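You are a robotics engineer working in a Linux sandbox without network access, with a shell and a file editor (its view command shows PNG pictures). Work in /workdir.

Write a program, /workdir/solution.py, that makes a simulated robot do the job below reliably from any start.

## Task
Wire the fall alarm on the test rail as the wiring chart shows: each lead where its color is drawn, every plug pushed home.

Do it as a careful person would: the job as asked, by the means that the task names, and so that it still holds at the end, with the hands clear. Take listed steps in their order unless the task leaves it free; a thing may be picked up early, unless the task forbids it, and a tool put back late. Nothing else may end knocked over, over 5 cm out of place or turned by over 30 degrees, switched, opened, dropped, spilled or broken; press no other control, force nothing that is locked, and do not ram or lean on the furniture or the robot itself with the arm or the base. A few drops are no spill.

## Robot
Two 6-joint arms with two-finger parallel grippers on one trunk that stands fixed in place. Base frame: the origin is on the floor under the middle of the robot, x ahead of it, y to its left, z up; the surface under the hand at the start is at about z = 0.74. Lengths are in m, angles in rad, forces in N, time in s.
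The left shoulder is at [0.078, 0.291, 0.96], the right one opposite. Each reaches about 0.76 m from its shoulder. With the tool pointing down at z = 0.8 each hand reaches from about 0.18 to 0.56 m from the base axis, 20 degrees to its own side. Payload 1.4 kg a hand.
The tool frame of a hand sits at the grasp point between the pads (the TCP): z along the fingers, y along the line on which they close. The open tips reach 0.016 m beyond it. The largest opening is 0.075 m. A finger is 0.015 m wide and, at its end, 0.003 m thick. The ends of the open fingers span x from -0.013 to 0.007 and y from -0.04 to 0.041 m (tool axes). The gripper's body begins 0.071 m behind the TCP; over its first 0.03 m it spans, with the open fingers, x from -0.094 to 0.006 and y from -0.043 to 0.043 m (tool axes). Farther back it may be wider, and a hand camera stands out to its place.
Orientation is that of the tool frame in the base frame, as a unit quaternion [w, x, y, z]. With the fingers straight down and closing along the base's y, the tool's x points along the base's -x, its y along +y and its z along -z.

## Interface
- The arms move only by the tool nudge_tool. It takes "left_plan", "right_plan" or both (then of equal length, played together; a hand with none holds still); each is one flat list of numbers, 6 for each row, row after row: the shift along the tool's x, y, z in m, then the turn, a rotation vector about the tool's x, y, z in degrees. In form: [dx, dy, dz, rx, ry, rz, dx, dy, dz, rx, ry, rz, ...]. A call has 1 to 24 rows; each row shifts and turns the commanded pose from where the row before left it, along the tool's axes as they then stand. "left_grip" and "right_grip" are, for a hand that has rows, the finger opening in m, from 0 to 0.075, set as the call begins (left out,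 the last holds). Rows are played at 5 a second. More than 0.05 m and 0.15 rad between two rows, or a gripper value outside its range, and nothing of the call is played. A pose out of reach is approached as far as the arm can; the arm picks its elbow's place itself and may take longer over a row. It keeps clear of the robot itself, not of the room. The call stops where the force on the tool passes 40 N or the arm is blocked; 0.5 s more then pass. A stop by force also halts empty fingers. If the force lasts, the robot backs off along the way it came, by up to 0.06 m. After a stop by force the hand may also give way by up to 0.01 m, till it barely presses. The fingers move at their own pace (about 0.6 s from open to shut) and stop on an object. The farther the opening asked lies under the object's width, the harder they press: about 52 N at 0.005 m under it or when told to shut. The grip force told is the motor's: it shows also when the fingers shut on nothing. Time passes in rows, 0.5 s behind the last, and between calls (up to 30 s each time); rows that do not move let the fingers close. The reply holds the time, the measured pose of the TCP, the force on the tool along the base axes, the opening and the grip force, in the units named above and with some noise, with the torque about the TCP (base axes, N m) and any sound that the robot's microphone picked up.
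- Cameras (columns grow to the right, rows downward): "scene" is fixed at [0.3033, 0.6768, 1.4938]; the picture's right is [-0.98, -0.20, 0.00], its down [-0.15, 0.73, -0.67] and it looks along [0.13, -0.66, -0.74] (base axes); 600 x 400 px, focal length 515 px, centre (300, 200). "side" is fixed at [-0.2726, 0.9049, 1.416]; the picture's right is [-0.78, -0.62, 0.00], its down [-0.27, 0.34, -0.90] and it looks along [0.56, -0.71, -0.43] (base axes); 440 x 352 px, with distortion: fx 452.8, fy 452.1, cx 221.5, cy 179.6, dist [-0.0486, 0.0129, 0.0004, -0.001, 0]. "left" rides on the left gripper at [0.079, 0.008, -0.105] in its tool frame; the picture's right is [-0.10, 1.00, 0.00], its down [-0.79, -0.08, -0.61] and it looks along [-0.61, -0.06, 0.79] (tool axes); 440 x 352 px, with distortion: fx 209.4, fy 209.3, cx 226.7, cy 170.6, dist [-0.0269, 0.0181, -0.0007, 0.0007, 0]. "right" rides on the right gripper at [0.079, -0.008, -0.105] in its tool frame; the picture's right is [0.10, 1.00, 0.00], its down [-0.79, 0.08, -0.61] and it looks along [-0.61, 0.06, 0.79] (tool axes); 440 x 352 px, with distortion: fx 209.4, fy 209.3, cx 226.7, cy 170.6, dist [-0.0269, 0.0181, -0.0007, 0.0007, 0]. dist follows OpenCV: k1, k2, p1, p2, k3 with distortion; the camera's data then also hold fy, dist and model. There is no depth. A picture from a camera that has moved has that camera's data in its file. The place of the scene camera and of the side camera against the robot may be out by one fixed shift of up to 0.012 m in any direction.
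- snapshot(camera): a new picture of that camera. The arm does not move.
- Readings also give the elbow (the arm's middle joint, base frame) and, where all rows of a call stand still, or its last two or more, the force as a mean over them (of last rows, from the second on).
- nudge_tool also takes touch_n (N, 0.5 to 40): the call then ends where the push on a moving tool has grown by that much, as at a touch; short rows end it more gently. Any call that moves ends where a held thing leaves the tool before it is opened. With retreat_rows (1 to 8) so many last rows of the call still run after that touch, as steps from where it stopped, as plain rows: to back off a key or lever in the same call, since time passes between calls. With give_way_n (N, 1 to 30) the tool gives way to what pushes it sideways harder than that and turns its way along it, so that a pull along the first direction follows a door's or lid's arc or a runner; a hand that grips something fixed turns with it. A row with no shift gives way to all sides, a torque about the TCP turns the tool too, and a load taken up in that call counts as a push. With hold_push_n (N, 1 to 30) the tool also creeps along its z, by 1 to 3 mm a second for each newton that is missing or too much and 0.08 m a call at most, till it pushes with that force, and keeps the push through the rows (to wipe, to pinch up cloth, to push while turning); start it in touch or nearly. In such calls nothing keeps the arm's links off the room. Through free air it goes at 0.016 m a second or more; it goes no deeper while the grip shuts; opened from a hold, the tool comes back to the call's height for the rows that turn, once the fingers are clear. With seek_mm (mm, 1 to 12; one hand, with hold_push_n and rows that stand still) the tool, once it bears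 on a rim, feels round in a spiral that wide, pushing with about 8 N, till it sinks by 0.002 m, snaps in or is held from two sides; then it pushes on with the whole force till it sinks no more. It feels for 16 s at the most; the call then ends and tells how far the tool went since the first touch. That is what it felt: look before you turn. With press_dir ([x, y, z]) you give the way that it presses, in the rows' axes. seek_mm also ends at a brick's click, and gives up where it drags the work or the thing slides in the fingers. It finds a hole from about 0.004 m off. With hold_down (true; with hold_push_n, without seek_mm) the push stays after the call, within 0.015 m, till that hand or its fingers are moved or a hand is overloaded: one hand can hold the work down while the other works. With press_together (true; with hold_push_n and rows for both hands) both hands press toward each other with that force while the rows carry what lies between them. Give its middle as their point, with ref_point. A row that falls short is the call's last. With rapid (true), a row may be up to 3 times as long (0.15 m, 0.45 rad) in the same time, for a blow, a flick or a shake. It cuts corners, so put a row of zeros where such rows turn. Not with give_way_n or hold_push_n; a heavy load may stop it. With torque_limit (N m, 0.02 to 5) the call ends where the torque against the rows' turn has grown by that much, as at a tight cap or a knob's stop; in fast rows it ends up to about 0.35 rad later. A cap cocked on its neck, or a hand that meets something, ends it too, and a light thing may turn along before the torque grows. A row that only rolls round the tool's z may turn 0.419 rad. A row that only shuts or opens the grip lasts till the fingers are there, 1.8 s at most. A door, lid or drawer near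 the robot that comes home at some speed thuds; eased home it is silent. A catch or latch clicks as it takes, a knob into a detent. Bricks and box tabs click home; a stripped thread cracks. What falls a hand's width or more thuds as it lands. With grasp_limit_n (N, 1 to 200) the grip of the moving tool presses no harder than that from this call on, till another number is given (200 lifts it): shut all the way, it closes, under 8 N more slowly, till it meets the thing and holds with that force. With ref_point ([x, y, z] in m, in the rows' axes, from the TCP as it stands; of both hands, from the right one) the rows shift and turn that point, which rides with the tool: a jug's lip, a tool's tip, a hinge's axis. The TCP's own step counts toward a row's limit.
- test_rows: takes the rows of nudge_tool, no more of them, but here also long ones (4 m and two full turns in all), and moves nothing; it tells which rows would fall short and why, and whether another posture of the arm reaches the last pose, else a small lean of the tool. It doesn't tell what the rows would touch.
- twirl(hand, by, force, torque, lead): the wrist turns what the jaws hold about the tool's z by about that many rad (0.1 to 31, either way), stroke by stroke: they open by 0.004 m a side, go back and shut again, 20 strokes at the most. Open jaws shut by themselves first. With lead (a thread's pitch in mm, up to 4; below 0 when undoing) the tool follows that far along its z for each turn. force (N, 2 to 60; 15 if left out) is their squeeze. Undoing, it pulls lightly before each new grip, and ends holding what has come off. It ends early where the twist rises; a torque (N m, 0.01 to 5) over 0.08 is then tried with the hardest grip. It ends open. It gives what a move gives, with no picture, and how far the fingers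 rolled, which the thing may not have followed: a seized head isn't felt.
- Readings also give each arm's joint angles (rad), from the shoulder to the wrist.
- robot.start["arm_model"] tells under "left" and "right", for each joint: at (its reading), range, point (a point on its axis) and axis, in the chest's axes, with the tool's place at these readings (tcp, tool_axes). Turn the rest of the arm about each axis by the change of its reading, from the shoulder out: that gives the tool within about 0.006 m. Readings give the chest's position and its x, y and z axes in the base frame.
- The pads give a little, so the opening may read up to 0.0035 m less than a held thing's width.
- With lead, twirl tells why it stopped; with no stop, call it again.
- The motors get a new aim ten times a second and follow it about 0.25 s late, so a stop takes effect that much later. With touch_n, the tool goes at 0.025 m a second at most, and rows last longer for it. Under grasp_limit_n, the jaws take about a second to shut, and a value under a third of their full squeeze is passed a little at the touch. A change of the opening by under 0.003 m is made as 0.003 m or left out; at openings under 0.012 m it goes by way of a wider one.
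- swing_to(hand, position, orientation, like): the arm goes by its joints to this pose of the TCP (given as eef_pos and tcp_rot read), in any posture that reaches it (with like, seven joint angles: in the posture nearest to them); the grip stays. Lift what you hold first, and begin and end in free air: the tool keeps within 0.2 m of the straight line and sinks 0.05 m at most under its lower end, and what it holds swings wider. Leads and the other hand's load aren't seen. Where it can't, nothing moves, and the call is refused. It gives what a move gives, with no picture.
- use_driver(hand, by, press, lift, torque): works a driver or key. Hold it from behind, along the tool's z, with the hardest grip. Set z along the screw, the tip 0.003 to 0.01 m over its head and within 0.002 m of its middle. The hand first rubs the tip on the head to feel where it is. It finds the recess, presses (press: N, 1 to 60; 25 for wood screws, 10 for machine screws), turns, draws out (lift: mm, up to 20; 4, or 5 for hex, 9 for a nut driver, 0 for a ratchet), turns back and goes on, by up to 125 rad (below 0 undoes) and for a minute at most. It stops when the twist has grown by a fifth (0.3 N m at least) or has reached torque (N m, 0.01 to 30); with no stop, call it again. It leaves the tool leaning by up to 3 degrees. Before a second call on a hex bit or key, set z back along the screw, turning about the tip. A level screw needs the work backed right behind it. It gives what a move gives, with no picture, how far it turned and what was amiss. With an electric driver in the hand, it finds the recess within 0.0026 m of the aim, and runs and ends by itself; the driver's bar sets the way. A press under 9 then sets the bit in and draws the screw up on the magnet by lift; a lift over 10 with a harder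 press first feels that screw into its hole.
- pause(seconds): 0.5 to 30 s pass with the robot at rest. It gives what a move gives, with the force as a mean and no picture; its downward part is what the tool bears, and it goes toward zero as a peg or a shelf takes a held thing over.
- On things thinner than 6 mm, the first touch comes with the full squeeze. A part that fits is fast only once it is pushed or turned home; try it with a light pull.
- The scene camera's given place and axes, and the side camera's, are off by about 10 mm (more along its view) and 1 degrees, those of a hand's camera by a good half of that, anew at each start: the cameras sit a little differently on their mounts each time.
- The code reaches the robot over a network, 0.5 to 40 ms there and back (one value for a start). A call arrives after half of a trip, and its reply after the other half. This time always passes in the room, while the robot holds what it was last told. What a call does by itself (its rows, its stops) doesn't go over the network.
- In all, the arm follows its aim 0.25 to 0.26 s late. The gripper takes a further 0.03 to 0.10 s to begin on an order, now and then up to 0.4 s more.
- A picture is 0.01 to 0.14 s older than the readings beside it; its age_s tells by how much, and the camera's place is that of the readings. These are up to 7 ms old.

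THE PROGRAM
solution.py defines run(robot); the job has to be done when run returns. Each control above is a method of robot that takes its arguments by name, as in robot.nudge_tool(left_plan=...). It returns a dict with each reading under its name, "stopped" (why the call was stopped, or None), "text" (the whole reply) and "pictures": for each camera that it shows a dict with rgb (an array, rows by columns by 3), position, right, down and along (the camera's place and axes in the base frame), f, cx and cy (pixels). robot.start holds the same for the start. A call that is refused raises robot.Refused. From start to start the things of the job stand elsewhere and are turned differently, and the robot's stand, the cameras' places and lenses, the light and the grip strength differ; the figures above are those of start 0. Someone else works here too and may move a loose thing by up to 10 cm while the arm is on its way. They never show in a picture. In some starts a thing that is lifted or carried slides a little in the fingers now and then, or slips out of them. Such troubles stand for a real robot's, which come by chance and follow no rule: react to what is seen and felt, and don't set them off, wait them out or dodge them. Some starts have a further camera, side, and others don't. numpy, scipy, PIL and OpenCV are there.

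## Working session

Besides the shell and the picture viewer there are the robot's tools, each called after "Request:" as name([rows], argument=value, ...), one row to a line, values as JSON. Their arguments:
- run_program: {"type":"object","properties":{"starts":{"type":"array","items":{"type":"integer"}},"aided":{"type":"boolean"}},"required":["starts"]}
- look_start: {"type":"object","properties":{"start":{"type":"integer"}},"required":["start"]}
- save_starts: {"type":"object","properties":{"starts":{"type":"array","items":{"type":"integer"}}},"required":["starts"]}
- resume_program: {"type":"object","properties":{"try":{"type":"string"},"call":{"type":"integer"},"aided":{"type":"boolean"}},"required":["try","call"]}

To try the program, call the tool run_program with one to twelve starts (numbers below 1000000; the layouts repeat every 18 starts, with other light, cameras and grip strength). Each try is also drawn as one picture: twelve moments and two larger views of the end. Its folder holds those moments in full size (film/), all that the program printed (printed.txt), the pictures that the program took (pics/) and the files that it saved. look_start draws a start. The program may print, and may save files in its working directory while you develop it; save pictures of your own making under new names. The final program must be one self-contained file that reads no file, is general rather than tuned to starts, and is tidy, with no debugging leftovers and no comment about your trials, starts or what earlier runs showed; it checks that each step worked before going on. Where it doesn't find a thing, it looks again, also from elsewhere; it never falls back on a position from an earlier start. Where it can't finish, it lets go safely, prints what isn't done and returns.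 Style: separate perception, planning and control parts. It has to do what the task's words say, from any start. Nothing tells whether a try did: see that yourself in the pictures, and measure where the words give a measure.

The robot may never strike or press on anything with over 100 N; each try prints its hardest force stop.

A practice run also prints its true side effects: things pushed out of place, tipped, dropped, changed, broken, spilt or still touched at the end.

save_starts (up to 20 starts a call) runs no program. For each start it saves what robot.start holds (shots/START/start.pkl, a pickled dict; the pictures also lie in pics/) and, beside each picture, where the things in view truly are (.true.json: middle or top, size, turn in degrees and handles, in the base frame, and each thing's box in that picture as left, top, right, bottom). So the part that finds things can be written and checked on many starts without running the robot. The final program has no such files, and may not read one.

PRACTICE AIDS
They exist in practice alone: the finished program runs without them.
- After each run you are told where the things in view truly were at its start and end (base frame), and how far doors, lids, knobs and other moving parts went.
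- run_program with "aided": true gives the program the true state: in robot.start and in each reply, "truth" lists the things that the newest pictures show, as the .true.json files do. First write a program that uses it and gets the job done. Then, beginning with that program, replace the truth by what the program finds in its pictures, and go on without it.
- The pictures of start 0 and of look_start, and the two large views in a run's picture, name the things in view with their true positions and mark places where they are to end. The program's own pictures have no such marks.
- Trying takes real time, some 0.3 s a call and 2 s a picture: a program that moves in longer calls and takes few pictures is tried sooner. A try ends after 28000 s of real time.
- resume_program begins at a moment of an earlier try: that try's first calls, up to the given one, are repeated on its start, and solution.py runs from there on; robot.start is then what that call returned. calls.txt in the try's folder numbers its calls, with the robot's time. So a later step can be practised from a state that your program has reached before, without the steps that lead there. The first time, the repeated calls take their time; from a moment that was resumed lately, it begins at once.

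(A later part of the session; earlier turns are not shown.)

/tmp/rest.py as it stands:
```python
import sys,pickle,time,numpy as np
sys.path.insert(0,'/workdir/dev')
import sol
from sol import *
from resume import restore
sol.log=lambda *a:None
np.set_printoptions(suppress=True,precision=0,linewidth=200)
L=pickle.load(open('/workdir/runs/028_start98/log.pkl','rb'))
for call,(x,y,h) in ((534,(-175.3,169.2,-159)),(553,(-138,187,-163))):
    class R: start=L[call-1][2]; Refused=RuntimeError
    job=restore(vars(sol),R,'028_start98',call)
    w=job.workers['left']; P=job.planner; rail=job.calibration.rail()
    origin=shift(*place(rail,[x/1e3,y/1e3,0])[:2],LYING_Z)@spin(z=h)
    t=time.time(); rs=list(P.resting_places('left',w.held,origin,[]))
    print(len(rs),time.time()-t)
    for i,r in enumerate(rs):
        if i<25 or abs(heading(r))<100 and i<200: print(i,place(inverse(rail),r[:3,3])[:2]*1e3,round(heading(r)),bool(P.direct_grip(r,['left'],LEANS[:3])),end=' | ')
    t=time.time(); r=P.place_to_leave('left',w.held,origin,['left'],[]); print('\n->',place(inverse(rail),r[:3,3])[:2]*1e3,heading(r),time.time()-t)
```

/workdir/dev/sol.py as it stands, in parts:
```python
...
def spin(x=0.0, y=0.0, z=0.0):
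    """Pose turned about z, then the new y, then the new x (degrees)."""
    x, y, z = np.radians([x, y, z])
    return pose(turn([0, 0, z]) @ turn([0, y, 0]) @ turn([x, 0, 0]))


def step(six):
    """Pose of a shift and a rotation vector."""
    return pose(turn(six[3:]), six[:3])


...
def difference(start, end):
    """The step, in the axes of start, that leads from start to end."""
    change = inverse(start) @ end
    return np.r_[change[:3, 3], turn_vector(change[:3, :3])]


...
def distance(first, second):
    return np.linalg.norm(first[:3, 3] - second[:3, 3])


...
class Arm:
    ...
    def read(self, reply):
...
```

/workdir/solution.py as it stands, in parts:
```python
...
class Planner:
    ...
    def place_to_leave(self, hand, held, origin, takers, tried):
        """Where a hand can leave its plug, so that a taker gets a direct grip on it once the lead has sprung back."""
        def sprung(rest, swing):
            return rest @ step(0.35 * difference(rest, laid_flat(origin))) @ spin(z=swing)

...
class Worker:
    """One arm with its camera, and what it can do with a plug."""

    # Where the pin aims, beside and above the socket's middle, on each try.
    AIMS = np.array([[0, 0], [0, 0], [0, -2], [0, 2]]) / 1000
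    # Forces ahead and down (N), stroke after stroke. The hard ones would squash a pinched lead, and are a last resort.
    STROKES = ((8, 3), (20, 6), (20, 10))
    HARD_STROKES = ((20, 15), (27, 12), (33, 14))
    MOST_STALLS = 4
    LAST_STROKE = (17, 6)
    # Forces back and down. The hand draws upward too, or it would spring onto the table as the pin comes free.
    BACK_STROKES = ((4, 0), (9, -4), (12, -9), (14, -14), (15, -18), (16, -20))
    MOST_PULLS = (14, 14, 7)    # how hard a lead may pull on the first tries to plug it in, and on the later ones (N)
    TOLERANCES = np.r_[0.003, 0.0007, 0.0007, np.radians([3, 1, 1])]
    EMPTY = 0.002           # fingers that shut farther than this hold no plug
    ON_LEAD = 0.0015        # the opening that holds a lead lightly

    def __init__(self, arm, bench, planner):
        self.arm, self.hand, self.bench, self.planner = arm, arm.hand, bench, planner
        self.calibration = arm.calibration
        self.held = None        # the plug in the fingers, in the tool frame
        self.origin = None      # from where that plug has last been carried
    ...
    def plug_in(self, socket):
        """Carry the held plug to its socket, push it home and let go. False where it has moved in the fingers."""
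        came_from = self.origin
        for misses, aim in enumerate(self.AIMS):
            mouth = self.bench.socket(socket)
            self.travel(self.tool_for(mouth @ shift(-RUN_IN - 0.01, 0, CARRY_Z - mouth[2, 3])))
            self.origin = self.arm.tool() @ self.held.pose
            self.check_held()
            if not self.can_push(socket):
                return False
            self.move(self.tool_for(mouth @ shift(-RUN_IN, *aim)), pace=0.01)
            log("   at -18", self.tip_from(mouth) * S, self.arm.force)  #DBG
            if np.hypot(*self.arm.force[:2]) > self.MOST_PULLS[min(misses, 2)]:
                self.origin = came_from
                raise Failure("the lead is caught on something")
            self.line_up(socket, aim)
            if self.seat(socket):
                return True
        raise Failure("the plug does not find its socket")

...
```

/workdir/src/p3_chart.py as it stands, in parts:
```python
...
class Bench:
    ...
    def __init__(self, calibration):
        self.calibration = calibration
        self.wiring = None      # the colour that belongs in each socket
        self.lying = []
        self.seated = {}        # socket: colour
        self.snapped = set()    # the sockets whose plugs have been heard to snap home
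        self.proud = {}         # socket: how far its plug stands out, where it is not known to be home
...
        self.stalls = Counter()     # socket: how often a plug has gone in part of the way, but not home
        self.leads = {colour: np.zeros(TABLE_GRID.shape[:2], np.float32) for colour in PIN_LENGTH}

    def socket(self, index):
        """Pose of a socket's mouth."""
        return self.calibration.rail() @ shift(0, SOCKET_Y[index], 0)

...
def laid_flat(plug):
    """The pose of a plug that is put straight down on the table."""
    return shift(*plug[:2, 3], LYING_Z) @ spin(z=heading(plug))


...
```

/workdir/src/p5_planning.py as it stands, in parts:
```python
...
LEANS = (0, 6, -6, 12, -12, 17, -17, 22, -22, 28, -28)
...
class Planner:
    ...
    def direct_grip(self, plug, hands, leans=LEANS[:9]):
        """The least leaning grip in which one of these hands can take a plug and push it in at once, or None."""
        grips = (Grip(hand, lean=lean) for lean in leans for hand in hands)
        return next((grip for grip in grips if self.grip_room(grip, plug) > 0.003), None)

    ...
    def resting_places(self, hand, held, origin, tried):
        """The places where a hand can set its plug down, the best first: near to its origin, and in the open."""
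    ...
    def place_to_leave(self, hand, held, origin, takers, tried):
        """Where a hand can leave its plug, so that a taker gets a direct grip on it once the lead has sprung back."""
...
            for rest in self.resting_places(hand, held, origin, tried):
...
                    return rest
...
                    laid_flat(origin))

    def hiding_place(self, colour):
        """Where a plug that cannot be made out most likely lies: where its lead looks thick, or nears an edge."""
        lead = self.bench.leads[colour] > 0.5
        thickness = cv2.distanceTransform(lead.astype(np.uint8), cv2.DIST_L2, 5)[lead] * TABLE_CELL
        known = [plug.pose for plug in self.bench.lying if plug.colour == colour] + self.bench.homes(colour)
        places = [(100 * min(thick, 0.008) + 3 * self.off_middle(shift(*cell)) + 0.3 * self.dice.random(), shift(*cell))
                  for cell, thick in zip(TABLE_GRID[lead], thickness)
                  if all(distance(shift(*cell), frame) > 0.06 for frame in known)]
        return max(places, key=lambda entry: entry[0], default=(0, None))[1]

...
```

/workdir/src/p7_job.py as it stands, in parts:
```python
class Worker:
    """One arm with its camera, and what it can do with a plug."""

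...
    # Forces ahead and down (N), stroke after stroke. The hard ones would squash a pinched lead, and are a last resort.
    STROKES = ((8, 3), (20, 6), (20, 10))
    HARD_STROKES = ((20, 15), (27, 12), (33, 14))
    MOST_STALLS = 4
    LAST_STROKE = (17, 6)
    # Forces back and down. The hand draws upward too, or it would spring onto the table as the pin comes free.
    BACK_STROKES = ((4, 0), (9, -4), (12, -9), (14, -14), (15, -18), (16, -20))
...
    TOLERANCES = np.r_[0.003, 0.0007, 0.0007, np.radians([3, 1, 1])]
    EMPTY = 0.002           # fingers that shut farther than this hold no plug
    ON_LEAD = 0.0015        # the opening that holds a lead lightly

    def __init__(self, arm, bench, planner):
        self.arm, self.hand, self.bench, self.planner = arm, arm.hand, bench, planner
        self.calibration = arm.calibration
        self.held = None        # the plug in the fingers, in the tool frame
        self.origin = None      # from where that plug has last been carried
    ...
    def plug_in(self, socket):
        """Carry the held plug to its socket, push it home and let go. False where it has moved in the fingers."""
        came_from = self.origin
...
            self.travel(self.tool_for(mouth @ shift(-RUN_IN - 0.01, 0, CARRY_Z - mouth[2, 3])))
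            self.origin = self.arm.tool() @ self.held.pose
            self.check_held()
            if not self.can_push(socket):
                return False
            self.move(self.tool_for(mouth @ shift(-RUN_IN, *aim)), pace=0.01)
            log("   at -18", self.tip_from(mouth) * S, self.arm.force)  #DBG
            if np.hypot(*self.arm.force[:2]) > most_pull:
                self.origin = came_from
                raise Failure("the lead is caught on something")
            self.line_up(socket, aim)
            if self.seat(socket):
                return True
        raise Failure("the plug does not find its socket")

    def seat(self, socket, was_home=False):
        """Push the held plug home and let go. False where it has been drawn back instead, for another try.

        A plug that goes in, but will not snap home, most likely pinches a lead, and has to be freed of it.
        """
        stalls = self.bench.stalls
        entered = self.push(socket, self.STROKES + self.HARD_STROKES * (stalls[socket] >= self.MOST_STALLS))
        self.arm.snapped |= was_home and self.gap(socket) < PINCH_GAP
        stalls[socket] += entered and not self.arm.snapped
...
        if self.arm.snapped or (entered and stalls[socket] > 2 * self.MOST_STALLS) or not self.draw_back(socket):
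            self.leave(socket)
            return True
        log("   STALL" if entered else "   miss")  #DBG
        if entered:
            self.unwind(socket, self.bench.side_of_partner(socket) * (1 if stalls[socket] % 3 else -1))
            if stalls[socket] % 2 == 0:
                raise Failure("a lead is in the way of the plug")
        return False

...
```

```bash
cd /workdir; python3 - <<'E'
p='src/p5_planning.py'; s=open(p).read()
old=s[s.index('        def sprung(rest, swing):'):s.index('    def hiding_place')]
new='''        for spring in (0.35, 0):
            for rest in self.resting_places(hand, held, origin, tried):
                sprung = rest @ step(spring * difference(rest, laid_flat(origin)))
                frames = sprung @ spin(z=-12), sprung @ spin(z=12), rest
                if all(self.direct_grip(frame, takers, LEANS[:3]) for frame in frames):
                    return rest
        return next((rest for rest in self.resting_places(hand, held, origin, tried) if distance(rest, origin) > 0.04),
                    laid_flat(origin))

'''
s=s.replace(old,new); open(p,'w').write(s)
p='src/p7_job.py'; s=open(p).read()
s=s.replace('''    # Where the pin aims, beside and above the socket's middle, on each try.
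    AIMS = np.array([[0, 0], [0, 0], [0, -2], [0, 2]]) / 1000
''','''    # Where the pin aims, beside and above the socket's middle, after each miss.
    AIMS = np.array([[0, 0], [0, 0], [-1.5, 1], [1.5, 1], [0, 0], [0, -2], [-2, 0], [2, 0]]) / 1000
''')
s=s.replace('''    MOST_PULLS = (14, 14, 7)    # how hard a lead may pull on the first tries to plug it in, and on the later ones (N)
''','''    MOST_PULLS = (14, 14, 7, 7)     # how hard a lead may pull, on each try to plug it in (N)
''')
s=s.replace('''        for misses, aim in enumerate(self.AIMS):
            mouth = self.bench.socket(socket)
''','''        for most_pull in self.MOST_PULLS:
            mouth, aim = self.bench.socket(socket), self.AIMS[self.bench.misses[socket] % len(self.AIMS)]
''')
s=s.replace("self.MOST_PULLS[min(misses, 2)]:","most_pull:")
s=s.replace('''        stalls[socket] += entered and not self.arm.snapped
''','''        stalls[socket] += entered and not self.arm.snapped
        self.bench.misses[socket] += not entered
''')
open(p,'w').write(s)
p='src/p3_chart.py'; s=open(p).read()
s=s.replace('''        self.stalls = Counter()''','''        self.misses = Counter()     # socket: how often a pin has missed it
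        self.stalls = Counter()''')
open(p,'w').write(s)
E
cat src/p*.py > dev/sol.py; python3 /tmp/rest.py | grep -- "->"; sed -n 1,62p src/p3_chart.py
```

```text
-> [-170.  169.] -90.0 14.953076601028442
-> [-140.  187.] -90.0 13.937858581542969


# ---- the chart -----------------------------------------------------------------------

def chart_strokes(view, rail):
    """The chart's steep strokes, seen as from the front: for each cell 0, or which colour it has, counted from 1."""
    cell = 0.001
    grid = front_grid(np.arange(0.5, -0.5, -cell), np.arange(0.27, -0.09, -2 * cell)) + rail[:3, 3] + [0.24, 0, 0]
    image, seen = view.sample(view.rgb, grid)
    seen &= view.sample(view.gripper_mask(3).astype(np.uint8), grid)[0] == 0
    image = cv2.GaussianBlur(image, (0, 0), sigmaX=1.0, sigmaY=1.5)
    paper = cv2.morphologyEx(image, cv2.MORPH_CLOSE, np.ones((1, 17), np.uint8))
    ink = cv2.blur(1 - image / np.maximum(paper, 1), (5, 1))
    strength = np.linalg.norm(ink, axis=2)
    likeness = [-ink @ chroma_of(HUES[colour]) if colour in HUES else 0.09 * strength for colour in PIN_LENGTH]
    stroke = seen & (strength > 0.15) & (strength >= cv2.dilate(strength, np.ones((1, 15), np.uint8)))
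    return cv2.dilate((stroke * (np.argmax(likeness, axis=0) + 1)).astype(np.uint8), np.ones((1, 9), np.uint8))


def read_chart(view, rail):
    """The colours that the chart draws at the ten sockets, from left to right, or None.

    Below the drawn units a level line crosses one stroke for each socket, at known spacings.
    """
    strokes, colours = chart_strokes(view, rail), list(PIN_LENGTH)
    weights = np.r_[0, 11 ** np.arange(len(colours))].astype(np.int32)
    tally, votes = weights[strokes], Counter()
    for span, swivel in itertools.product(range(260, 520, 3), range(-9, 10)):
        columns = np.round(CHART_SPACING * (1 + 0.03 * swivel * (1 - CHART_SPACING)) * span).astype(int)
        rows = np.round(16 - 3.5 * swivel * (CHART_SPACING - 0.5)).astype(int)
        total = sum(tally[row:row - 33, column:column - span - 1] for row, column in zip(rows, columns))
        for top, first in np.argwhere(total == 2 * weights.sum()):
            votes[tuple(colours[index - 1] for index in strokes[top + rows, first + columns])] += 1
    if not votes:
        return None
    order, count = votes.most_common(1)[0]
    log("   votes", count, sum(votes.values()))  #DBG
    return order if count >= 100 and count > 0.8 * sum(votes.values()) else None


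# ---- what is known of the bench ------------------------------------------------------

FARTHEST_VIEW = 0.9
LEAD_LENGTH = 0.48      # no plug lies farther from its mate
LEAST_GAP = 0.0004      # the least gap behind a plug that shows from above
PINCH_GAP = 0.0023      # a pinched lead leaves a wider gap
LOOSE_GAP = 0.004       # a plug that stands out farther has left its catch


class Bench:
    """Which plugs and leads lie where on the table, and which plugs sit in their sockets."""

    def __init__(self, calibration):
        self.calibration = calibration
        self.wiring = None      # the colour that belongs in each socket
        self.lying = []
        self.seated = {}        # socket: colour
        self.snapped = set()    # the sockets whose plugs have been heard to snap home
        self.proud = {}         # socket: how far its plug stands out, where it is not known to be home
        self.misses = Counter()     # socket: how often a pin has missed it
        self.stalls = Counter()     # socket: how often a plug has gone in part of the way, but not home
        self.leads = {colour: np.zeros(TABLE_GRID.shape[:2], np.float32) for colour in PIN_LENGTH}
```

```bash
cd /workdir; cat src/p1_geometry.py
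```

```text
"""Wire the fall alarm on the test rail as its wiring chart shows.

The marks printed on the rail's units serve as a gauge: each picture of a hand camera that shows
some of them tells where that hand really is. Every plug is found on the table, picked up, measured
in the fingers, lined up with its socket, pushed home and checked.

Parts: known shapes, geometry, perception, planning, control, the job.
"""
import functools
import itertools
from collections import Counter
from dataclasses import dataclass, replace

import cv2
import numpy as np
S = np.r_[[1e3] * 3, [57.3] * 3]  #DBG
def log(*a): pass  #DBG

# ======================================================================================
# Known shapes (m)
# ======================================================================================

HANDS = ("left", "right")
TABLE_Z = 0.74

# Rail frame: origin in the middle of the row of sockets, x into the units, y to the left, z up.
SOCKET_HEIGHT = 0.0395
SOCKET_Y = np.array([365, 270, 156, 110, 64, -64, -110, -156, -280, -405]) / 1000
# Units: middle y, width, top.
UNITS = np.array([[365, 70, 52], [270, 70, 52], [110, 156, 82], [-110, 156, 82],
                  [-280, 80, 52], [-405, 90, 52]]) / 1000
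# Dark marks on the units' fronts: y, z, half width, half height. The sockets come first.
MARKS = np.vstack([
    [[y, 0, 0.0035, 0.0035] for y in SOCKET_Y],
    np.array([
        [366.0, 41.3, 10.2, 3.8], [365.1, 30.1, 20.7, 3.8], [365.8, 16.3, 11.2, 4.1],
        [269.3, 41.3, 17.6, 3.8], [270.3, 30.0, 20.7, 3.8], [270.8, 16.3, 11.2, 4.1],
        [156.5, 67.6, 21.0, 6.6], [86.3, 68.2, 41.1, 6.6], [109.6, 43.6, 48.0, 9.2],
        [157.1, 16.1, 11.2, 4.1], [108.8, 16.2, 18.4, 4.1], [65.4, 15.5, 14.8, 4.1],
        [-85.8, 68.1, 44.2, 6.9], [-154.8, 68.4, 20.7, 6.9], [-110.7, 44.0, 33.5, 10.0],
        [-63.6, 15.9, 12.0, 4.1], [-111.2, 16.1, 16.6, 4.1], [-156.7, 16.3, 19.2, 4.1],
        [-279.9, 41.3, 17.1, 4.1], [-279.7, 30.0, 17.1, 4.1], [-278.4, 15.9, 19.7, 4.1],
        [-404.2, 41.4, 26.1, 4.1], [-404.2, 30.1, 16.1, 4.1], [-404.3, 16.2, 13.0, 4.1],
    ]) / 1000])
PRINT_DEPTH = 0.0005            # the print lies this far behind the sockets' mouths
# Where the chart draws the sockets, as shares of the way from the first to the last.
CHART_SPACING = np.array([0, 0.128, 0.277, 0.337, 0.398, 0.560, 0.620, 0.680, 0.842, 1])

# Plug frame: origin in the middle of the body, x along the pin.
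BODY_LENGTH, BODY_WIDTH, BODY_EDGE = 0.032, 0.015, 0.003
TAIL_LENGTH, TAIL_RADII = 0.010, (0.005, 0.0023)
PIN_RADIUS = 0.0032
PIN_LENGTH = {"blue": 0.030, "green": 0.030, "yellow": 0.030, "red": 0.030, "black": 0.010}
HUES = {"blue": (45, 100, 190), "green": (45, 135, 60), "yellow": (230, 195, 40), "red": (200, 40, 38)}

# Sections of a finger in the tool frame: z, near x, far x, thickness.
FINGER = np.array([[16, 6.0, -6, 2.7], [-8, 6.4, -24, 6.9], [-43, 6.7, -51, 21], [-56, 6.8, -90, 25.5]]) / 1000
FINGER_BACK = np.array([-6, -24, -62, -90]) / 1000      # how far these sections reach when they meet an edge
PALM = np.array([[6, 42], [-19, 43], [-44, 43], [-69, 41], [-90, 38], [-95, 15]]) / 1000      # half its outline
FINGER_TIP = np.array([0, 0, 0.016])
WIDE_OPEN = 0.075


class Failure(Exception):
    """A step did not work; the text says why."""


class Tangled(Failure):
    """Something lies between the fingers and the plug, most likely a lead."""


class Tugged(Failure):
    """The plug could not be taken as it lay, and its lead has been pulled to shift it."""


# ======================================================================================
# Geometry
# ======================================================================================

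def turn(vector):
    """Rotation matrix of a rotation vector."""
    return cv2.Rodrigues(np.asarray(vector, float))[0]


def turn_vector(rotation):
    """Rotation vector of a rotation matrix."""
    axis = (rotation - rotation.T)[[2, 0, 1], [1, 2, 0]] / 2
    sine, cosine = np.linalg.norm(axis), (np.trace(rotation) - 1) / 2
    if sine > 1e-6:
        return axis * np.arctan2(sine, cosine) / sine
    return axis if cosine > 0 else cv2.Rodrigues(rotation)[0].ravel()


def pose(rotation=None, position=(0, 0, 0)):
    matrix = np.eye(4)
    if rotation is not None:
        matrix[:3, :3] = rotation
    matrix[:3, 3] = position
    return matrix


def shift(*position):
    return pose(None, position)


def spin(x=0.0, y=0.0, z=0.0):
    """Pose turned about z, then the new y, then the new x (degrees)."""
    x, y, z = np.radians([x, y, z])
    return pose(turn([0, 0, z]) @ turn([0, y, 0]) @ turn([x, 0, 0]))


def step(six):
    """Pose of a shift and a rotation vector."""
    return pose(turn(six[3:]), six[:3])


def inverse(matrix):
    return pose(matrix[:3, :3].T, -matrix[:3, :3].T @ matrix[:3, 3])


def difference(start, end):
    """The step, in the axes of start, that leads from start to end."""
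    change = inverse(start) @ end
    return np.r_[change[:3, 3], turn_vector(change[:3, :3])]


def place(matrix, points):
    return np.asarray(points) @ matrix[:3, :3].T + matrix[:3, 3]


def distance(first, second):
    return np.linalg.norm(first[:3, 3] - second[:3, 3])


def heading(matrix):
    """Direction of the x axis on the table, in degrees."""
    return np.degrees(np.arctan2(matrix[1, 0], matrix[0, 0]))


def upright(matrix):
    """The same place and x axis, with the y axis level."""
    return shift(*matrix[:3, 3]) @ spin(z=heading(matrix), y=-np.degrees(np.arcsin(matrix[2, 0])))


def wrap(degrees):
    return (degrees + 180) % 360 - 180


def squared_up(columns):
    left, _, right = np.linalg.svd(np.array(columns, float).T)
    return left @ right


def quaternion_turn(quaternion):
    w, vector = quaternion[0], np.array(quaternion[1:], float)
    sine = np.linalg.norm(vector)
    return turn(vector * 2 * np.arctan2(sine, w) / max(sine, 1e-12))


def jacobian(function, x, value, size=1e-5):
    return np.array([(function(x + size * unit) - value) / size for unit in np.eye(len(x))]).T


def fit(residuals, start, mean, covariance, rounds=6, outlier=2.0):
    """Robust least squares under a Gaussian prior; gives the estimate and its covariance."""
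    x, prior = np.array(start, float), np.linalg.inv(covariance)
    for _ in range(rounds):
        value = residuals(x)
        slope = jacobian(residuals, x, value)
        weighted = slope.T / (1 + (value / outlier) ** 2)
        covariance = np.linalg.inv(weighted @ slope + prior)
        change = covariance @ (weighted @ value + prior @ (x - mean))
        x -= change
        if np.abs(change).max() < 2e-5:
            break
    return x, covariance


class Chain:
    """Kinematics of one arm, as its motors tell them."""

    JOINTS = [0, 1, 3, 4, 5, 6]
    LINK_MASSES = np.array([1.2, 1.0, 0.45, 0.4, 0.75])

    def __init__(self, start, hand):
        model = start["arm_model"][hand]
        chest = pose(squared_up(start["chest axes"]), start["chest position"])
        self.zero = np.array(model["at"])[self.JOINTS]
        self.low, self.high = np.array(model["range"])[self.JOINTS].T
        self.points = place(chest, np.array(model["point"])[self.JOINTS])
        axes = np.array(model["axis"])[self.JOINTS] @ chest[:3, :3].T
        self.axes = axes / np.linalg.norm(axes, axis=1, keepdims=True)
        self.tool = chest @ pose(squared_up(model["tool_axes"]), model["tcp"])

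    def walk(self, joints):
        """Tool pose, and a point and the direction of each joint's axis."""
        rotation, origin = np.eye(3), np.zeros(3)
        points, axes = np.empty((6, 3)), np.empty((6, 3))
        for i, angle in enumerate(joints - self.zero):
            points[i], axes[i] = rotation @ self.points[i] + origin, rotation @ self.axes[i]
            rotation = rotation @ turn(self.axes[i] * angle)
            origin = points[i] - rotation @ self.points[i]
        return pose(rotation, origin) @ self.tool, points, axes

    def forward(self, joints):
        return self.walk(joints)[0]

    def slopes(self, joints):
        """Tool pose and its Jacobian in base axes."""
        tool, points, axes = self.walk(joints)
        return tool, np.vstack([np.cross(axes, tool[:3, 3] - points).T, axes.T])

    def solve(self, goal, joints, margin=0.0):
        """Joint angles for a tool pose, sought from the given ones, and whether they reach it."""
        scale = np.array([1, 1, 1, 0.2, 0.2, 0.2])
        for _ in range(25):
            tool, slope = self.slopes(joints)
            error = scale * np.r_[goal[:3, 3] - tool[:3, 3], turn_vector(goal[:3, :3] @ tool[:3, :3].T)]
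            if np.linalg.norm(error) < 2e-5:
                break
            slope *= scale[:, None]
            change = np.linalg.solve(slope.T @ slope + 2e-5 * np.eye(6), slope.T @ error)
            change *= min(1.0, 0.5 / np.abs(change).max())
            before, joints = joints, np.clip(joints + change, self.low + margin, self.high - margin)
            if np.abs(joints - before).max() < 1e-4:
                break
        return joints, np.linalg.norm(error) < 5e-4

    def weight_torques(self, joints):
        tool, points, axes = self.walk(joints)
        middles = np.array([(points[1] + points[2]) / 2, (points[2] + points[3]) / 2, points[4], points[5],
                            place(tool, [-0.035, 0, -0.11])])
        levers = np.array([self.LINK_MASSES[max(i - 1, 0):] @ (middles[max(i - 1, 0):] - points[i])
                           for i in range(6)])
        return 9.81 * (axes[:, 1] * levers[:, 0] - axes[:, 0] * levers[:, 1])


def ring(x, radius, count=8):
    angles = np.arange(count) * 2 * np.pi / count
    return np.c_[np.full(count, x), radius * np.cos(angles), radius * np.sin(angles)]


def corners(low, high):
    return np.array(list(itertools.product(*zip(low, high))), float)


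def plug_parts():
    """The coloured parts of a plug, each as the corners of a convex solid: body and tail."""
    half = np.array([BODY_LENGTH, BODY_WIDTH, BODY_WIDTH]) / 2
    outward = corners([0, 0, 0], [1, 1, 1])[1:]
    reaches = half - BODY_EDGE + BODY_EDGE * outward / np.linalg.norm(outward, axis=1, keepdims=True)
    body = np.vstack([corners(-reach, reach) for reach in reaches])
    tail = np.vstack([ring(-half[0], TAIL_RADII[0]), ring(-half[0] - TAIL_LENGTH, TAIL_RADII[1])])
    return [body, tail]


def pin_part(colour):
    return np.vstack([ring(BODY_LENGTH / 2 + x, PIN_RADIUS) for x in (0, PIN_LENGTH[colour])])


def finger_parts(opening, sides=(1, -1)):
    """The fingers as convex solids in the tool frame."""
    parts = []
    for side in sides:
        inner = opening / 2
        sections = [np.array([[near, side * inner, z], [far, side * inner, z],
                              [near, side * (inner + thick), z], [far, side * (inner + min(thick, 0.004)), z]])
                    for z, near, far, thick in FINGER]
        parts += [np.vstack(pair) for pair in zip(sections, sections[1:])]
    return parts


def palm_parts(opening):
    """What lies behind the fingers: their feet, the slide and the motor."""
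    reach = opening / 2 + 0.03
    return [corners([-0.094, -reach, -0.072], [0.010, reach, -0.052]),
            corners([-0.098, -0.046, -0.092], [0.012, 0.046, -0.056]),
            corners([-0.098, -0.035, -0.20], [-0.008, 0.035, -0.09])]
```

```bash
cd /workdir; sed -n 136,541p src/p2_perception.py
```

```text
def pixels_of(mask):
    return np.argwhere(mask)[:, ::-1].astype(float)


# ---- the rail ------------------------------------------------------------------------

def front_grid(ys, zs):
    y, z = np.meshgrid(ys, zs)
    return np.stack([np.zeros_like(y), y, z], -1)


def rail_pattern(ys, zs):
    """What the units' fronts look like: above zero on the marks, below zero between them."""
    _, y, z = np.moveaxis(front_grid(ys, zs), -1, 0)
    pattern, front = np.zeros(y.shape, np.float32), np.zeros(y.shape, bool)
    for middle, width, top in UNITS:
        front |= (abs(y - middle) < width / 2 - 0.005) & (z < top - 0.004)
    for index, (mark_y, mark_z, half_width, half_height) in enumerate(MARKS):
        weight = 3 if index < len(SOCKET_Y) else 1 if half_height < 0.006 else 0.5
        pattern[(abs(y - mark_y) < half_width) & (abs(z - mark_z) < half_height)] = weight
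    return cv2.GaussianBlur((pattern - pattern[front].mean()) * front, (0, 0), 0.7)


def search_rail(view, camera, reach, depths, rolls, yaws):
    """The camera pose in the rail frame, near a guess, from which the fronts look most as they should."""
    cell = 0.002
    ys, zs = np.arange(0.41, -0.46, -cell), np.arange(0.085, -0.02, -cell)
    pattern = rail_pattern(ys, zs)
    across, up = (np.array(reach) / cell).astype(int)
    grid = front_grid(ys[0] + cell * (across - np.arange(len(ys) + 2 * across)),
                      zs[0] + cell * (up - np.arange(len(zs) + 2 * up)))
    grey = cv2.GaussianBlur(view.grey, (0, 0), 0.6)
    pivot = shift(*place(camera, [0, 0, 0.13]))
    found = []
    for depth, roll, yaw in itertools.product(depths, rolls, yaws):
        guess = shift(depth, 0, 0) @ pivot @ spin(x=roll, z=yaw) @ inverse(pivot) @ camera
        image, seen = view.sample(grey, grid, guess)
        ground = cv2.morphologyEx(image, cv2.MORPH_CLOSE, np.ones((7, 7), np.uint8))
        dark = np.clip(1 - image / np.maximum(ground, 1), 0, 0.45) * (seen & (ground > 70))
        _, score, _, (column, row) = cv2.minMaxLoc(cv2.matchTemplate(dark, pattern, cv2.TM_CCORR))
        found.append((score, shift(0, (column - across) * cell, (row - up) * cell) @ guess))
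    return max(found, key=lambda entry: entry[0])[1]


def measure_mark(view, camera, index, hidden):
    """Pixel of the middle of a mark near where it is expected, or None where it is not in plain sight."""
    y, z, half_width, half_height = MARKS[index]
    cell, socket = 0.0005, index < len(SOCKET_Y)
    margin = (0.004, 0.004) if socket else (0.0035, 0.0018 if half_height < 0.006 else 0.0025)
    ys, zs = (np.arange(-n, n + 1) * cell for n in np.round(np.add((half_width, half_height), margin) / cell))
    middle = np.array([y, z])
    for _ in range(5):
        grid = front_grid(middle[0] + ys, middle[1] + zs)
        image, seen = view.sample(view.grey, grid, camera)
        rim = np.r_[image[0], image[-1], image[:, 0], image[:, -1]]
        ground = max(np.percentile(rim, 70), 1)
        dark = np.clip(0.9 - image / ground, 0, None)
        if not seen.all() or dark.sum() < 5:
            return None
        middle = middle + np.array([dark.sum(0) @ ys, dark.sum(1) @ zs]) / dark.sum()
    ink = dark.sum() * cell ** 2 / (4 * half_width * half_height)
    plain = np.percentile(rim, 2) > 0.75 * ground and not view.sample(hidden, grid, camera)[0].any()
    if plain and (0.2 if socket else 0.08) < ink < 0.7 and np.abs(middle - (y, z)).max() < 0.005:
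        return view.project([0, *middle], camera)
    return None


def measure_marks(view, camera, hidden):
    hidden = hidden.astype(np.uint8)
    points = np.c_[np.zeros(len(MARKS)), MARKS[:, :2]]
    sight = points - camera[:3, 3]
    ranges = np.linalg.norm(sight, axis=1)
    clear = view.inside(view.project(points, camera), 3) & (sight[:, 0] > 0.4 * ranges) & (ranges < 0.6)
    pixels = {index: measure_mark(view, camera, index, hidden) for index in np.flatnonzero(clear)}
    return {index: pixel for index, pixel in pixels.items() if pixel is not None}


def mark_errors(view, camera, marks):
    """How far the measured marks lie from where that camera would see them, in standard deviations."""
    indices = np.array(list(marks))
    socket = indices < len(SOCKET_Y)
    points = np.c_[np.where(socket, 0, PRINT_DEPTH), MARKS[indices, :2]]
    spread = np.where(socket[:, None], [0.12, 0.12], [0.6, 0.18])
    return ((view.project(points, camera) - np.array(list(marks.values()))) / spread).ravel()


class Calibration:
    """Where the rail stands and how the true hands differ from their readings.

    The state holds the rail's place and heading and, for each arm, the joints' offsets, their sag under
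    the arm's weight, the camera's turn on its mount, the shift of the arm's foot, and a small rest that
    fades as the arm moves.
    """

    OFFSETS, SAG, MOUNT, FOOT, REST = slice(4, 10), slice(10, 16), slice(16, 19), slice(19, 22), slice(22, 28)
    ARM_MEAN = np.r_[np.radians([0, -0.5, 0.4, 0, 0, 0, 0, 0.07, -0.06, 0.55, 0.6, 0.6, 0, -0.3, 0]), np.zeros(9)]
    REST_SPREAD = np.r_[[0.0007] * 3, np.radians([0.25] * 3)]
    ARM_SPREAD = np.r_[np.radians([0.5, 0.35, 0.5, 2.6, 1.6, 2.3, 0.01, 0.02, 0.02, 0.1, 0.15, 0.15, 0.3, 0.4, 0.3]),
                       0.003, 0.0025, 0.0025, REST_SPREAD]
    WRIST_LEVER = 0.244     # the readings put the fingertips nearly right, however far the wrist's pitch is off

    def __init__(self, start, chains):
        self.chains = chains
        self.state = np.r_[0.5, 0, TABLE_Z + SOCKET_HEIGHT, 0, self.ARM_MEAN, self.ARM_MEAN]
        root = np.diag(np.r_[0.1, 0.1, 0.0005, 0.07, self.ARM_SPREAD, self.ARM_SPREAD])
        self.read_mount, self.mount, self.last_joints = {}, {}, {}
        for hand in HANDS:
            share = self.share(hand)
            root[share[self.FOOT][0]] += self.WRIST_LEVER * root[share[self.OFFSETS][3]]
            view = View(hand, start["pictures"][hand], chains[hand].zero, WIDE_OPEN)
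            tool = pose(quaternion_turn(start[f"{hand}_tcp_rot"]), start[f"{hand}_eef_pos"])
            self.mount[hand] = self.read_mount[hand] = inverse(tool) @ view.read_pose
            self.last_joints[hand] = chains[hand].zero
        self.covariance = root @ root.T

    def share(self, hand):
        """Indices of the state that bear on this hand: the rail's, then the arm's."""
        count = len(self.ARM_SPREAD)
        return np.r_[0:4, 4 + count * HANDS.index(hand) + np.arange(count)]

    def rail(self, values=None):
        values = self.state if values is None else values
        return pose(turn([0, 0, values[3]]), values[:3])

    def joint_errors(self, hand, joints, values):
        return values[self.OFFSETS] + values[self.SAG] * self.chains[hand].weight_torques(joints)

    def true_joints(self, hand, joints):
        return joints + self.joint_errors(hand, joints, self.state[self.share(hand)])

    def tool(self, hand, joints, values=None):
        """True pose of the tool at these joint readings."""
        values = self.state[self.share(hand)] if values is None else values
        reached = self.chains[hand].forward(joints + self.joint_errors(hand, joints, values))
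        return shift(*values[self.FOOT]) @ reached @ step(values[self.REST])

    def camera_in_tool(self, hand, values=None):
        values = self.state[self.share(hand)] if values is None else values
        return shift(*FINGER_TIP) @ pose(turn(values[self.MOUNT])) @ shift(*-FINGER_TIP) @ self.mount[hand]

    def joints_for(self, hand, tool, near, margin=0.0):
        """Joint readings at which the tool truly has this pose, and whether the arm reaches it."""
        values, chain = self.state[self.share(hand)], self.chains[hand]
        goal = shift(*-values[self.FOOT]) @ tool @ inverse(step(values[self.REST]))
        joints, reached = chain.solve(goal, near + self.joint_errors(hand, near, values), min(margin, 0))
        joints = joints - self.joint_errors(hand, joints - values[self.OFFSETS], values)
        inside = np.clip(joints, chain.low + margin, chain.high - margin)
        return inside, reached and np.array_equal(inside, joints)

    def find_mount(self, views):
        """Set where the camera sits on its hand from the outline of the open fingers in some pictures."""
        view, hand = views[0], views[0].hand
        grey = np.sort([v.grey for v in views], axis=0)[-2]
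        darkest, lightest = cv2.erode(grey, disc(3)), cv2.dilate(grey, disc(3))
        level = 1.7 * np.median(grey[-40:, view.size[0] // 3:-view.size[0] // 3])
        cover = np.where(lightest - darkest > 45, (lightest - grey) / np.maximum(lightest - darkest, 1), grey < level)
        view.tool = np.eye(4)
        view.pose = self.read_mount[hand]
        parts, x = finger_parts(view.opening), np.zeros(3)
        tips = view.shadow([corners([-0.012, -0.06, -0.022], [0.012, 0.06, 0.028])], view.tool, 8)
        for blur, stride in ((6, 5), (2.5, 3), (0.9, 1)):
            pixels = pixels_of(tips)[::stride]
            seen = cv2.GaussianBlur(cover.astype(np.float32), (0, 0), max(0.8 * blur - 0.7, 0.01))[tips][::stride]
            x, _ = fit(lambda x: (view.coverage(parts, view.tool, pixels, blur, shift(*x) @ view.pose) - seen) / 0.2,
                       x, np.zeros(3), np.eye(3) * 0.006 ** 2)
        self.mount[hand] = shift(*x) @ self.read_mount[hand]

    def fade(self, hand, joints):
        kept = 0.8 * np.exp(-np.linalg.norm(joints - self.last_joints[hand]) / 0.4)
        rest = self.share(hand)[self.REST]
        self.state[rest] *= kept
        self.covariance[rest] *= kept
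        self.covariance[:, rest] *= kept
        self.covariance[rest, rest] += (1 - kept ** 2) * self.REST_SPREAD ** 2
        self.last_joints[hand] = joints

    def settle(self, view):
        """Give the view the pose that follows from its joint readings."""
        view.tool = self.tool(view.hand, view.joints)
        view.pose = view.tool @ self.camera_in_tool(view.hand)

    def locate(self, view, blockers=(), search=None):
        """Give the view its true pose and learn from the marks in it. Blockers: (parts, frame) of what hides marks."""
        hand, joints, share = view.hand, view.joints, self.share(view.hand)
        self.fade(hand, joints)
        mean, covariance = self.state[share], self.covariance[np.ix_(share, share)]

        def camera(values):
            return inverse(self.rail(values)) @ self.tool(hand, joints, values) @ self.camera_in_tool(hand, values)

        self.settle(view)
        hidden = view.gripper_mask(1)
        for parts, frame in blockers:
            hidden |= view.shadow(parts, frame, 1)
        guess, values, view.marks = camera(mean), mean, {}
        if search:
            guess = search_rail(view, guess, **search)
            values, _ = fit(lambda v: difference(guess, camera(v)) / 0.002, mean, mean, covariance, outlier=99)
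        for _ in range(3):
            marks = measure_marks(view, guess, hidden)
            if len(marks) < 3:
                return False
            values, narrowed = fit(lambda v: mark_errors(view, camera(v), marks), values, mean, covariance, 4)
            before, guess = guess, camera(values)
            if np.abs(mark_errors(view, guess, marks) - mark_errors(view, before, marks)).max() < 4:
                break
        if np.percentile(np.abs(mark_errors(view, guess, marks)), 75) > 2.5 or (search and len(marks) < 8):
            return False
        gain = self.covariance[:, share] @ np.linalg.inv(covariance)
        self.state = self.state + gain @ (values - mean)
        self.covariance = self.covariance - gain @ (covariance - narrowed) @ gain.T
        view.marks = marks
        self.settle(view)
        return True


# ---- the plugs -----------------------------------------------------------------------

@dataclass(eq=False)
class Plug:
    colour: str
    pose: np.ndarray
    misfit: float = 0.0     # share of the outline's area that the picture contradicts
    range: float = 0.0      # distance from the camera that saw it; a grazing view counts as a far one


def viewing_range(view, frame):
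    sight = view.pose[:3, 3] - frame[:3, 3]
    return sight @ sight / max(sight[2], 0.01)


def plug_coverage(view, colour, frame, pixels, blur):
    """How much of each pixel a plug's colour covers; a pin that points at the camera hides some of it."""
    drawn = view.coverage(plug_parts(), frame, pixels, blur)
    sight = place(inverse(frame), view.pose[:3, 3])
    if sight[0] > 0.4 * np.linalg.norm(sight):
        return drawn * (1 - view.coverage([pin_part(colour)], frame, pixels, blur))
    return drawn


def moved(frame, free, amounts):
    """A frame after a step in some of its six freedoms."""
    six = np.zeros(6)
    six[free] = amounts
    return frame @ step(six)


def fit_plug(views, plug, spread, blurs=(2.0, 0.9)):
    """Move a plug's shape onto its colour in the pictures; spread tells how far each of its six freedoms may go."""
    colour, free = plug.colour, np.flatnonzero(spread)
    masks, x = [view.veiled(colour) for view in views], np.zeros(len(free))
    for blur in blurs:
        areas = [view.shadow(plug_parts(), moved(plug.pose, free, x), int(2 * blur) + 1) for view in views]
        if all((area & ~mask).sum() < max(20, 0.4 * area.sum()) for area, mask in zip(areas, masks)):
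            return Plug(colour, plug.pose, 9.0)
        pixels = [pixels_of(area & ~mask) for area, mask in zip(areas, masks)]
        seen = [cv2.GaussianBlur(view.cover(colour), (0, 0), max(0.8 * blur - 0.7, 0.01))[area & ~mask]
                for view, area, mask in zip(views, areas, masks)]

        def drawn(x):
            frame = moved(plug.pose, free, x)
            return [plug_coverage(view, colour, frame, own, blur) for view, own in zip(views, pixels)]

        x, _ = fit(lambda x: (np.concatenate(drawn(x)) - np.concatenate(seen)) / 0.3,
                   x, np.zeros(len(free)), np.diag(np.asarray(spread)[free] ** 2), 5)
    misfit = max(((model - image) ** 2).sum() / max(model.sum(), 30) for model, image in zip(drawn(x), seen))
    frame = moved(plug.pose, free, x)
    return Plug(colour, frame, misfit, viewing_range(views[-1], frame))


LYING_Z = TABLE_Z + BODY_WIDTH / 2
TABLE_CELL = 0.002
TABLE_GRID = np.stack(np.meshgrid(np.arange(0.17, 0.58, TABLE_CELL), np.arange(-0.6, 0.6, TABLE_CELL), [LYING_Z],
                                  indexing="ij"), -1)[:, :, 0]


def find_lying_plugs(view, colour, rail):
    """The plugs of this colour that the view shows on the table in front of the rail."""
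    cover, seen = view.sample(view.cover(colour) * ~view.hidden, TABLE_GRID)
    solid = (cover > 0.5) & seen & (place(inverse(rail), TABLE_GRID)[..., 0] < -0.002)
    depth = cv2.distanceTransform(solid.astype(np.uint8), cv2.DIST_L2, 5) * TABLE_CELL
    depth = cv2.GaussianBlur(depth, (0, 0), 1.5)
    plugs = []
    for _ in range(5):
        cell = np.unravel_index(depth.argmax(), depth.shape)
        if depth[cell] < 0.004:
            break
        plug = fit_lying_plug(view, colour, TABLE_GRID[cell])
        depth[np.linalg.norm(TABLE_GRID - TABLE_GRID[cell], axis=-1) < 0.012] = 0
        if is_plausible(view, plug, rail) and all(distance(other.pose, plug.pose) > 0.012 for other in plugs):
            plugs.append(plug)
            covered = view.shadow(plug_parts(), plug.pose, 1).astype(np.uint8)
            depth[view.sample(covered, TABLE_GRID)[0] > 0] = 0
    return plugs


def is_plausible(view, plug, rail):
    """Whether a plug fits well, shows whole and lies before the units. A black one must have light table around it."""
    body = place(plug.pose, plug_parts()[0])
    if plug.misfit > 0.2 or not view.inside(view.project(body), 2).all():
        return False
    if plug.colour != "black":
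        return place(inverse(rail), body)[:, 0].max() < 0.012
    inner, outer = (view.shadow(plug_parts(), plug.pose, grow) for grow in (2, 7))
    around = outer & ~inner & ~view.hidden
    return (place(inverse(rail), body)[:, 0].max() < 0.001 and around.sum() > 20
            and np.percentile(view.balanced()[around].max(1), 25) > 0.5)


def fit_lying_plug(view, colour, position):
    """The best plug near a place on the table, whichever way it points."""
    flat = [0.01, 0.01, 0, 0, 0, 0.5]
    guesses = [shift(*position) @ spin(z=angle) for angle in range(0, 180, 20)]
    near = view.shadow([corners([-0.02, -0.02, -0.008], [0.02, 0.02, 0.008])], guesses[0]) & ~view.veiled(colour)
    pixels, seen = pixels_of(near), view.cover(colour)[near]
    if len(pixels) < 20:
        return Plug(colour, guesses[0], 9.0)
    guesses.sort(key=lambda g: ((view.coverage(plug_parts()[:1], g, pixels, 1.5) - seen) ** 2).sum())
    best = min((fit_plug([view], Plug(colour, guess), flat) for guess in guesses[:2]), key=lambda p: p.misfit)
    other = fit_plug([view], Plug(colour, best.pose @ spin(z=180)), flat, blurs=(0.9,))
    return max((best, other), key=lambda plug: tail_evidence(view, plug) - 5 * plug.misfit)


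def tail_evidence(view, plug):
    """How much more of the lead's colour shows behind a plug than before it (-1 to 1)."""
    along = BODY_LENGTH / 2 + np.arange(0.004, 0.0161, 0.002)
    veiled, shares = view.veiled(plug.colour).astype(np.uint8), []
    for side in (-1, 1):
        points = place(plug.pose, np.c_[side * along, 0 * along, 0 * along])[None]
        cover, seen = view.sample(view.cover(plug.colour), points)
        shares.append(np.where(seen & (view.sample(veiled, points)[0] == 0), cover, 0.5).mean())
    return shares[0] - shares[1]


GLARE, GLARE_SPREAD = 0.3, 0.17     # how many pixels the bright ground eats into a plug's outline


def outline_samples(view, frame):
    """Points along the outline of a plug's body (plug frame) and the outward direction of each in the picture."""
    body = plug_parts()[0]
    pixels = view.project(place(frame, body))
    hull = cv2.convexHull(pixels.astype(np.float32), returnPoints=False)[:, 0]
    starts, edges = body[hull], np.roll(body[hull], -1, 0) - body[hull]
    runs = np.roll(pixels[hull], -1, 0) - pixels[hull]
    lengths = np.maximum(np.hypot(*runs.T), 1e-9)
    ends = np.cumsum(lengths)
    along = np.arange(0, ends[-1], 1.0)
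    index = np.searchsorted(ends, along, "right")
    share = 1 - (ends[index] - along) / lengths[index]
    return starts[index] + edges[index] * share[:, None], (runs[:, ::-1] * [1, -1] / lengths[:, None])[index]


def find_edges(view, frame, hidden, reach):
    """Along a plug's outline: its points, their outward directions, the nearest edges, and how many points show."""
    points, normals = outline_samples(view, frame)
    offsets = np.arange(-reach - 1, reach + 1.01, 0.125)
    lines = (view.project(place(frame, points))[:, None] + normals[:, None] * offsets[:, None]).astype(np.float32)
    profiles = cv2.remap(view.whiteness(), lines[..., 0], lines[..., 1], cv2.INTER_CUBIC)
    covered = cv2.remap(hidden.astype(np.uint8), lines[..., 0], lines[..., 1], cv2.INTER_NEAREST) > 0
    covered |= ~view.inside(lines)
    rises = (profiles[:, 16:] - profiles[:, :-16]) * ~(covered[:, 16:] | covered[:, :-16])
    best = (rises * np.exp(-0.3 * (offsets[8:-8] / reach) ** 2)).argmax(1)
    rows, middle = np.arange(len(points)), len(offsets) // 2
    shown = ~covered[:, middle - 8:middle + 9].any(1)
    found = shown & (rises[rows, best] > 0.1) & (best > 0) & (best < rises.shape[1] - 1)
    return points[found], normals[found], lines[rows, best + 8][found], shown.sum()


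def fit_edges(view, plug, spread, reaches=(5, 2.5, 1.5)):
    """Move a near plug's outline onto the edges in a picture; unlike colours, these show in shade and gloss."""
    hidden, x = view.gripper_mask(0), np.zeros(7)
    for reach in reaches:
        points, normals, edges, shown = find_edges(view, plug.pose @ step(x[:6]), hidden, reach)
        if len(points) < 8:
            return Plug(plug.colour, plug.pose, 9.0)

        def errors(x):
            return ((view.project(place(plug.pose @ step(x[:6]), points)) - edges) * normals).sum(1) - GLARE - x[6]

        x, _ = fit(lambda x: errors(x) / 0.5, x, np.zeros(7), np.diag(np.r_[spread, GLARE_SPREAD] ** 2),
                   outlier=0.5 * reach)
    frame = plug.pose @ step(x[:6])
    return Plug(plug.colour, frame, 1 - (np.abs(errors(x)) < 0.8).sum() / shown, viewing_range(view, frame))


def refine(view, plug):
    """A plug's pose, corrected by a near view where that shows it well."""
    seen = fit_edges(view, plug, [0.0015, 0.003, 0.0015, 0.03, 0.02, 0.1])
    log("   lying", difference(plug.pose, seen.pose) * S, "misfit %.2f" % seen.misfit)  #DBG
    return seen if seen.misfit < 0.6 else plug


def fit_resting(views, plug):
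    """A plug's pose from a view from above and one from its end. It lies flat, unless its lead clearly holds it up."""
    blurs = (4, 2, 0.9)
    flat = fit_plug(views, plug, [0.004, 0.003, 0.0005, 0, 0, 0.1], blurs)
    free = fit_plug(views, plug, [0.004, 0.003, 0.005, 0.15, 0.2, 0.1], blurs)
    height = free.pose[2, 3] - LYING_Z
    log("   free", difference(plug.pose, free.pose) * S, "misfit %.2f flat %.2f" % (free.misfit, flat.misfit))  #DBG
    if height < 0.003 or (height < 0.009 and free.misfit > flat.misfit - 0.025):
        return flat
    steepest = (height - 0.002) / (BODY_LENGTH / 2)
    pitch = -np.arcsin(free.pose[2, 0])
    level = spin(y=np.degrees(np.clip(pitch, -steepest, steepest) - pitch))
    return Plug(plug.colour, shift(0, 0, -0.002) @ free.pose @ level, free.misfit)
```

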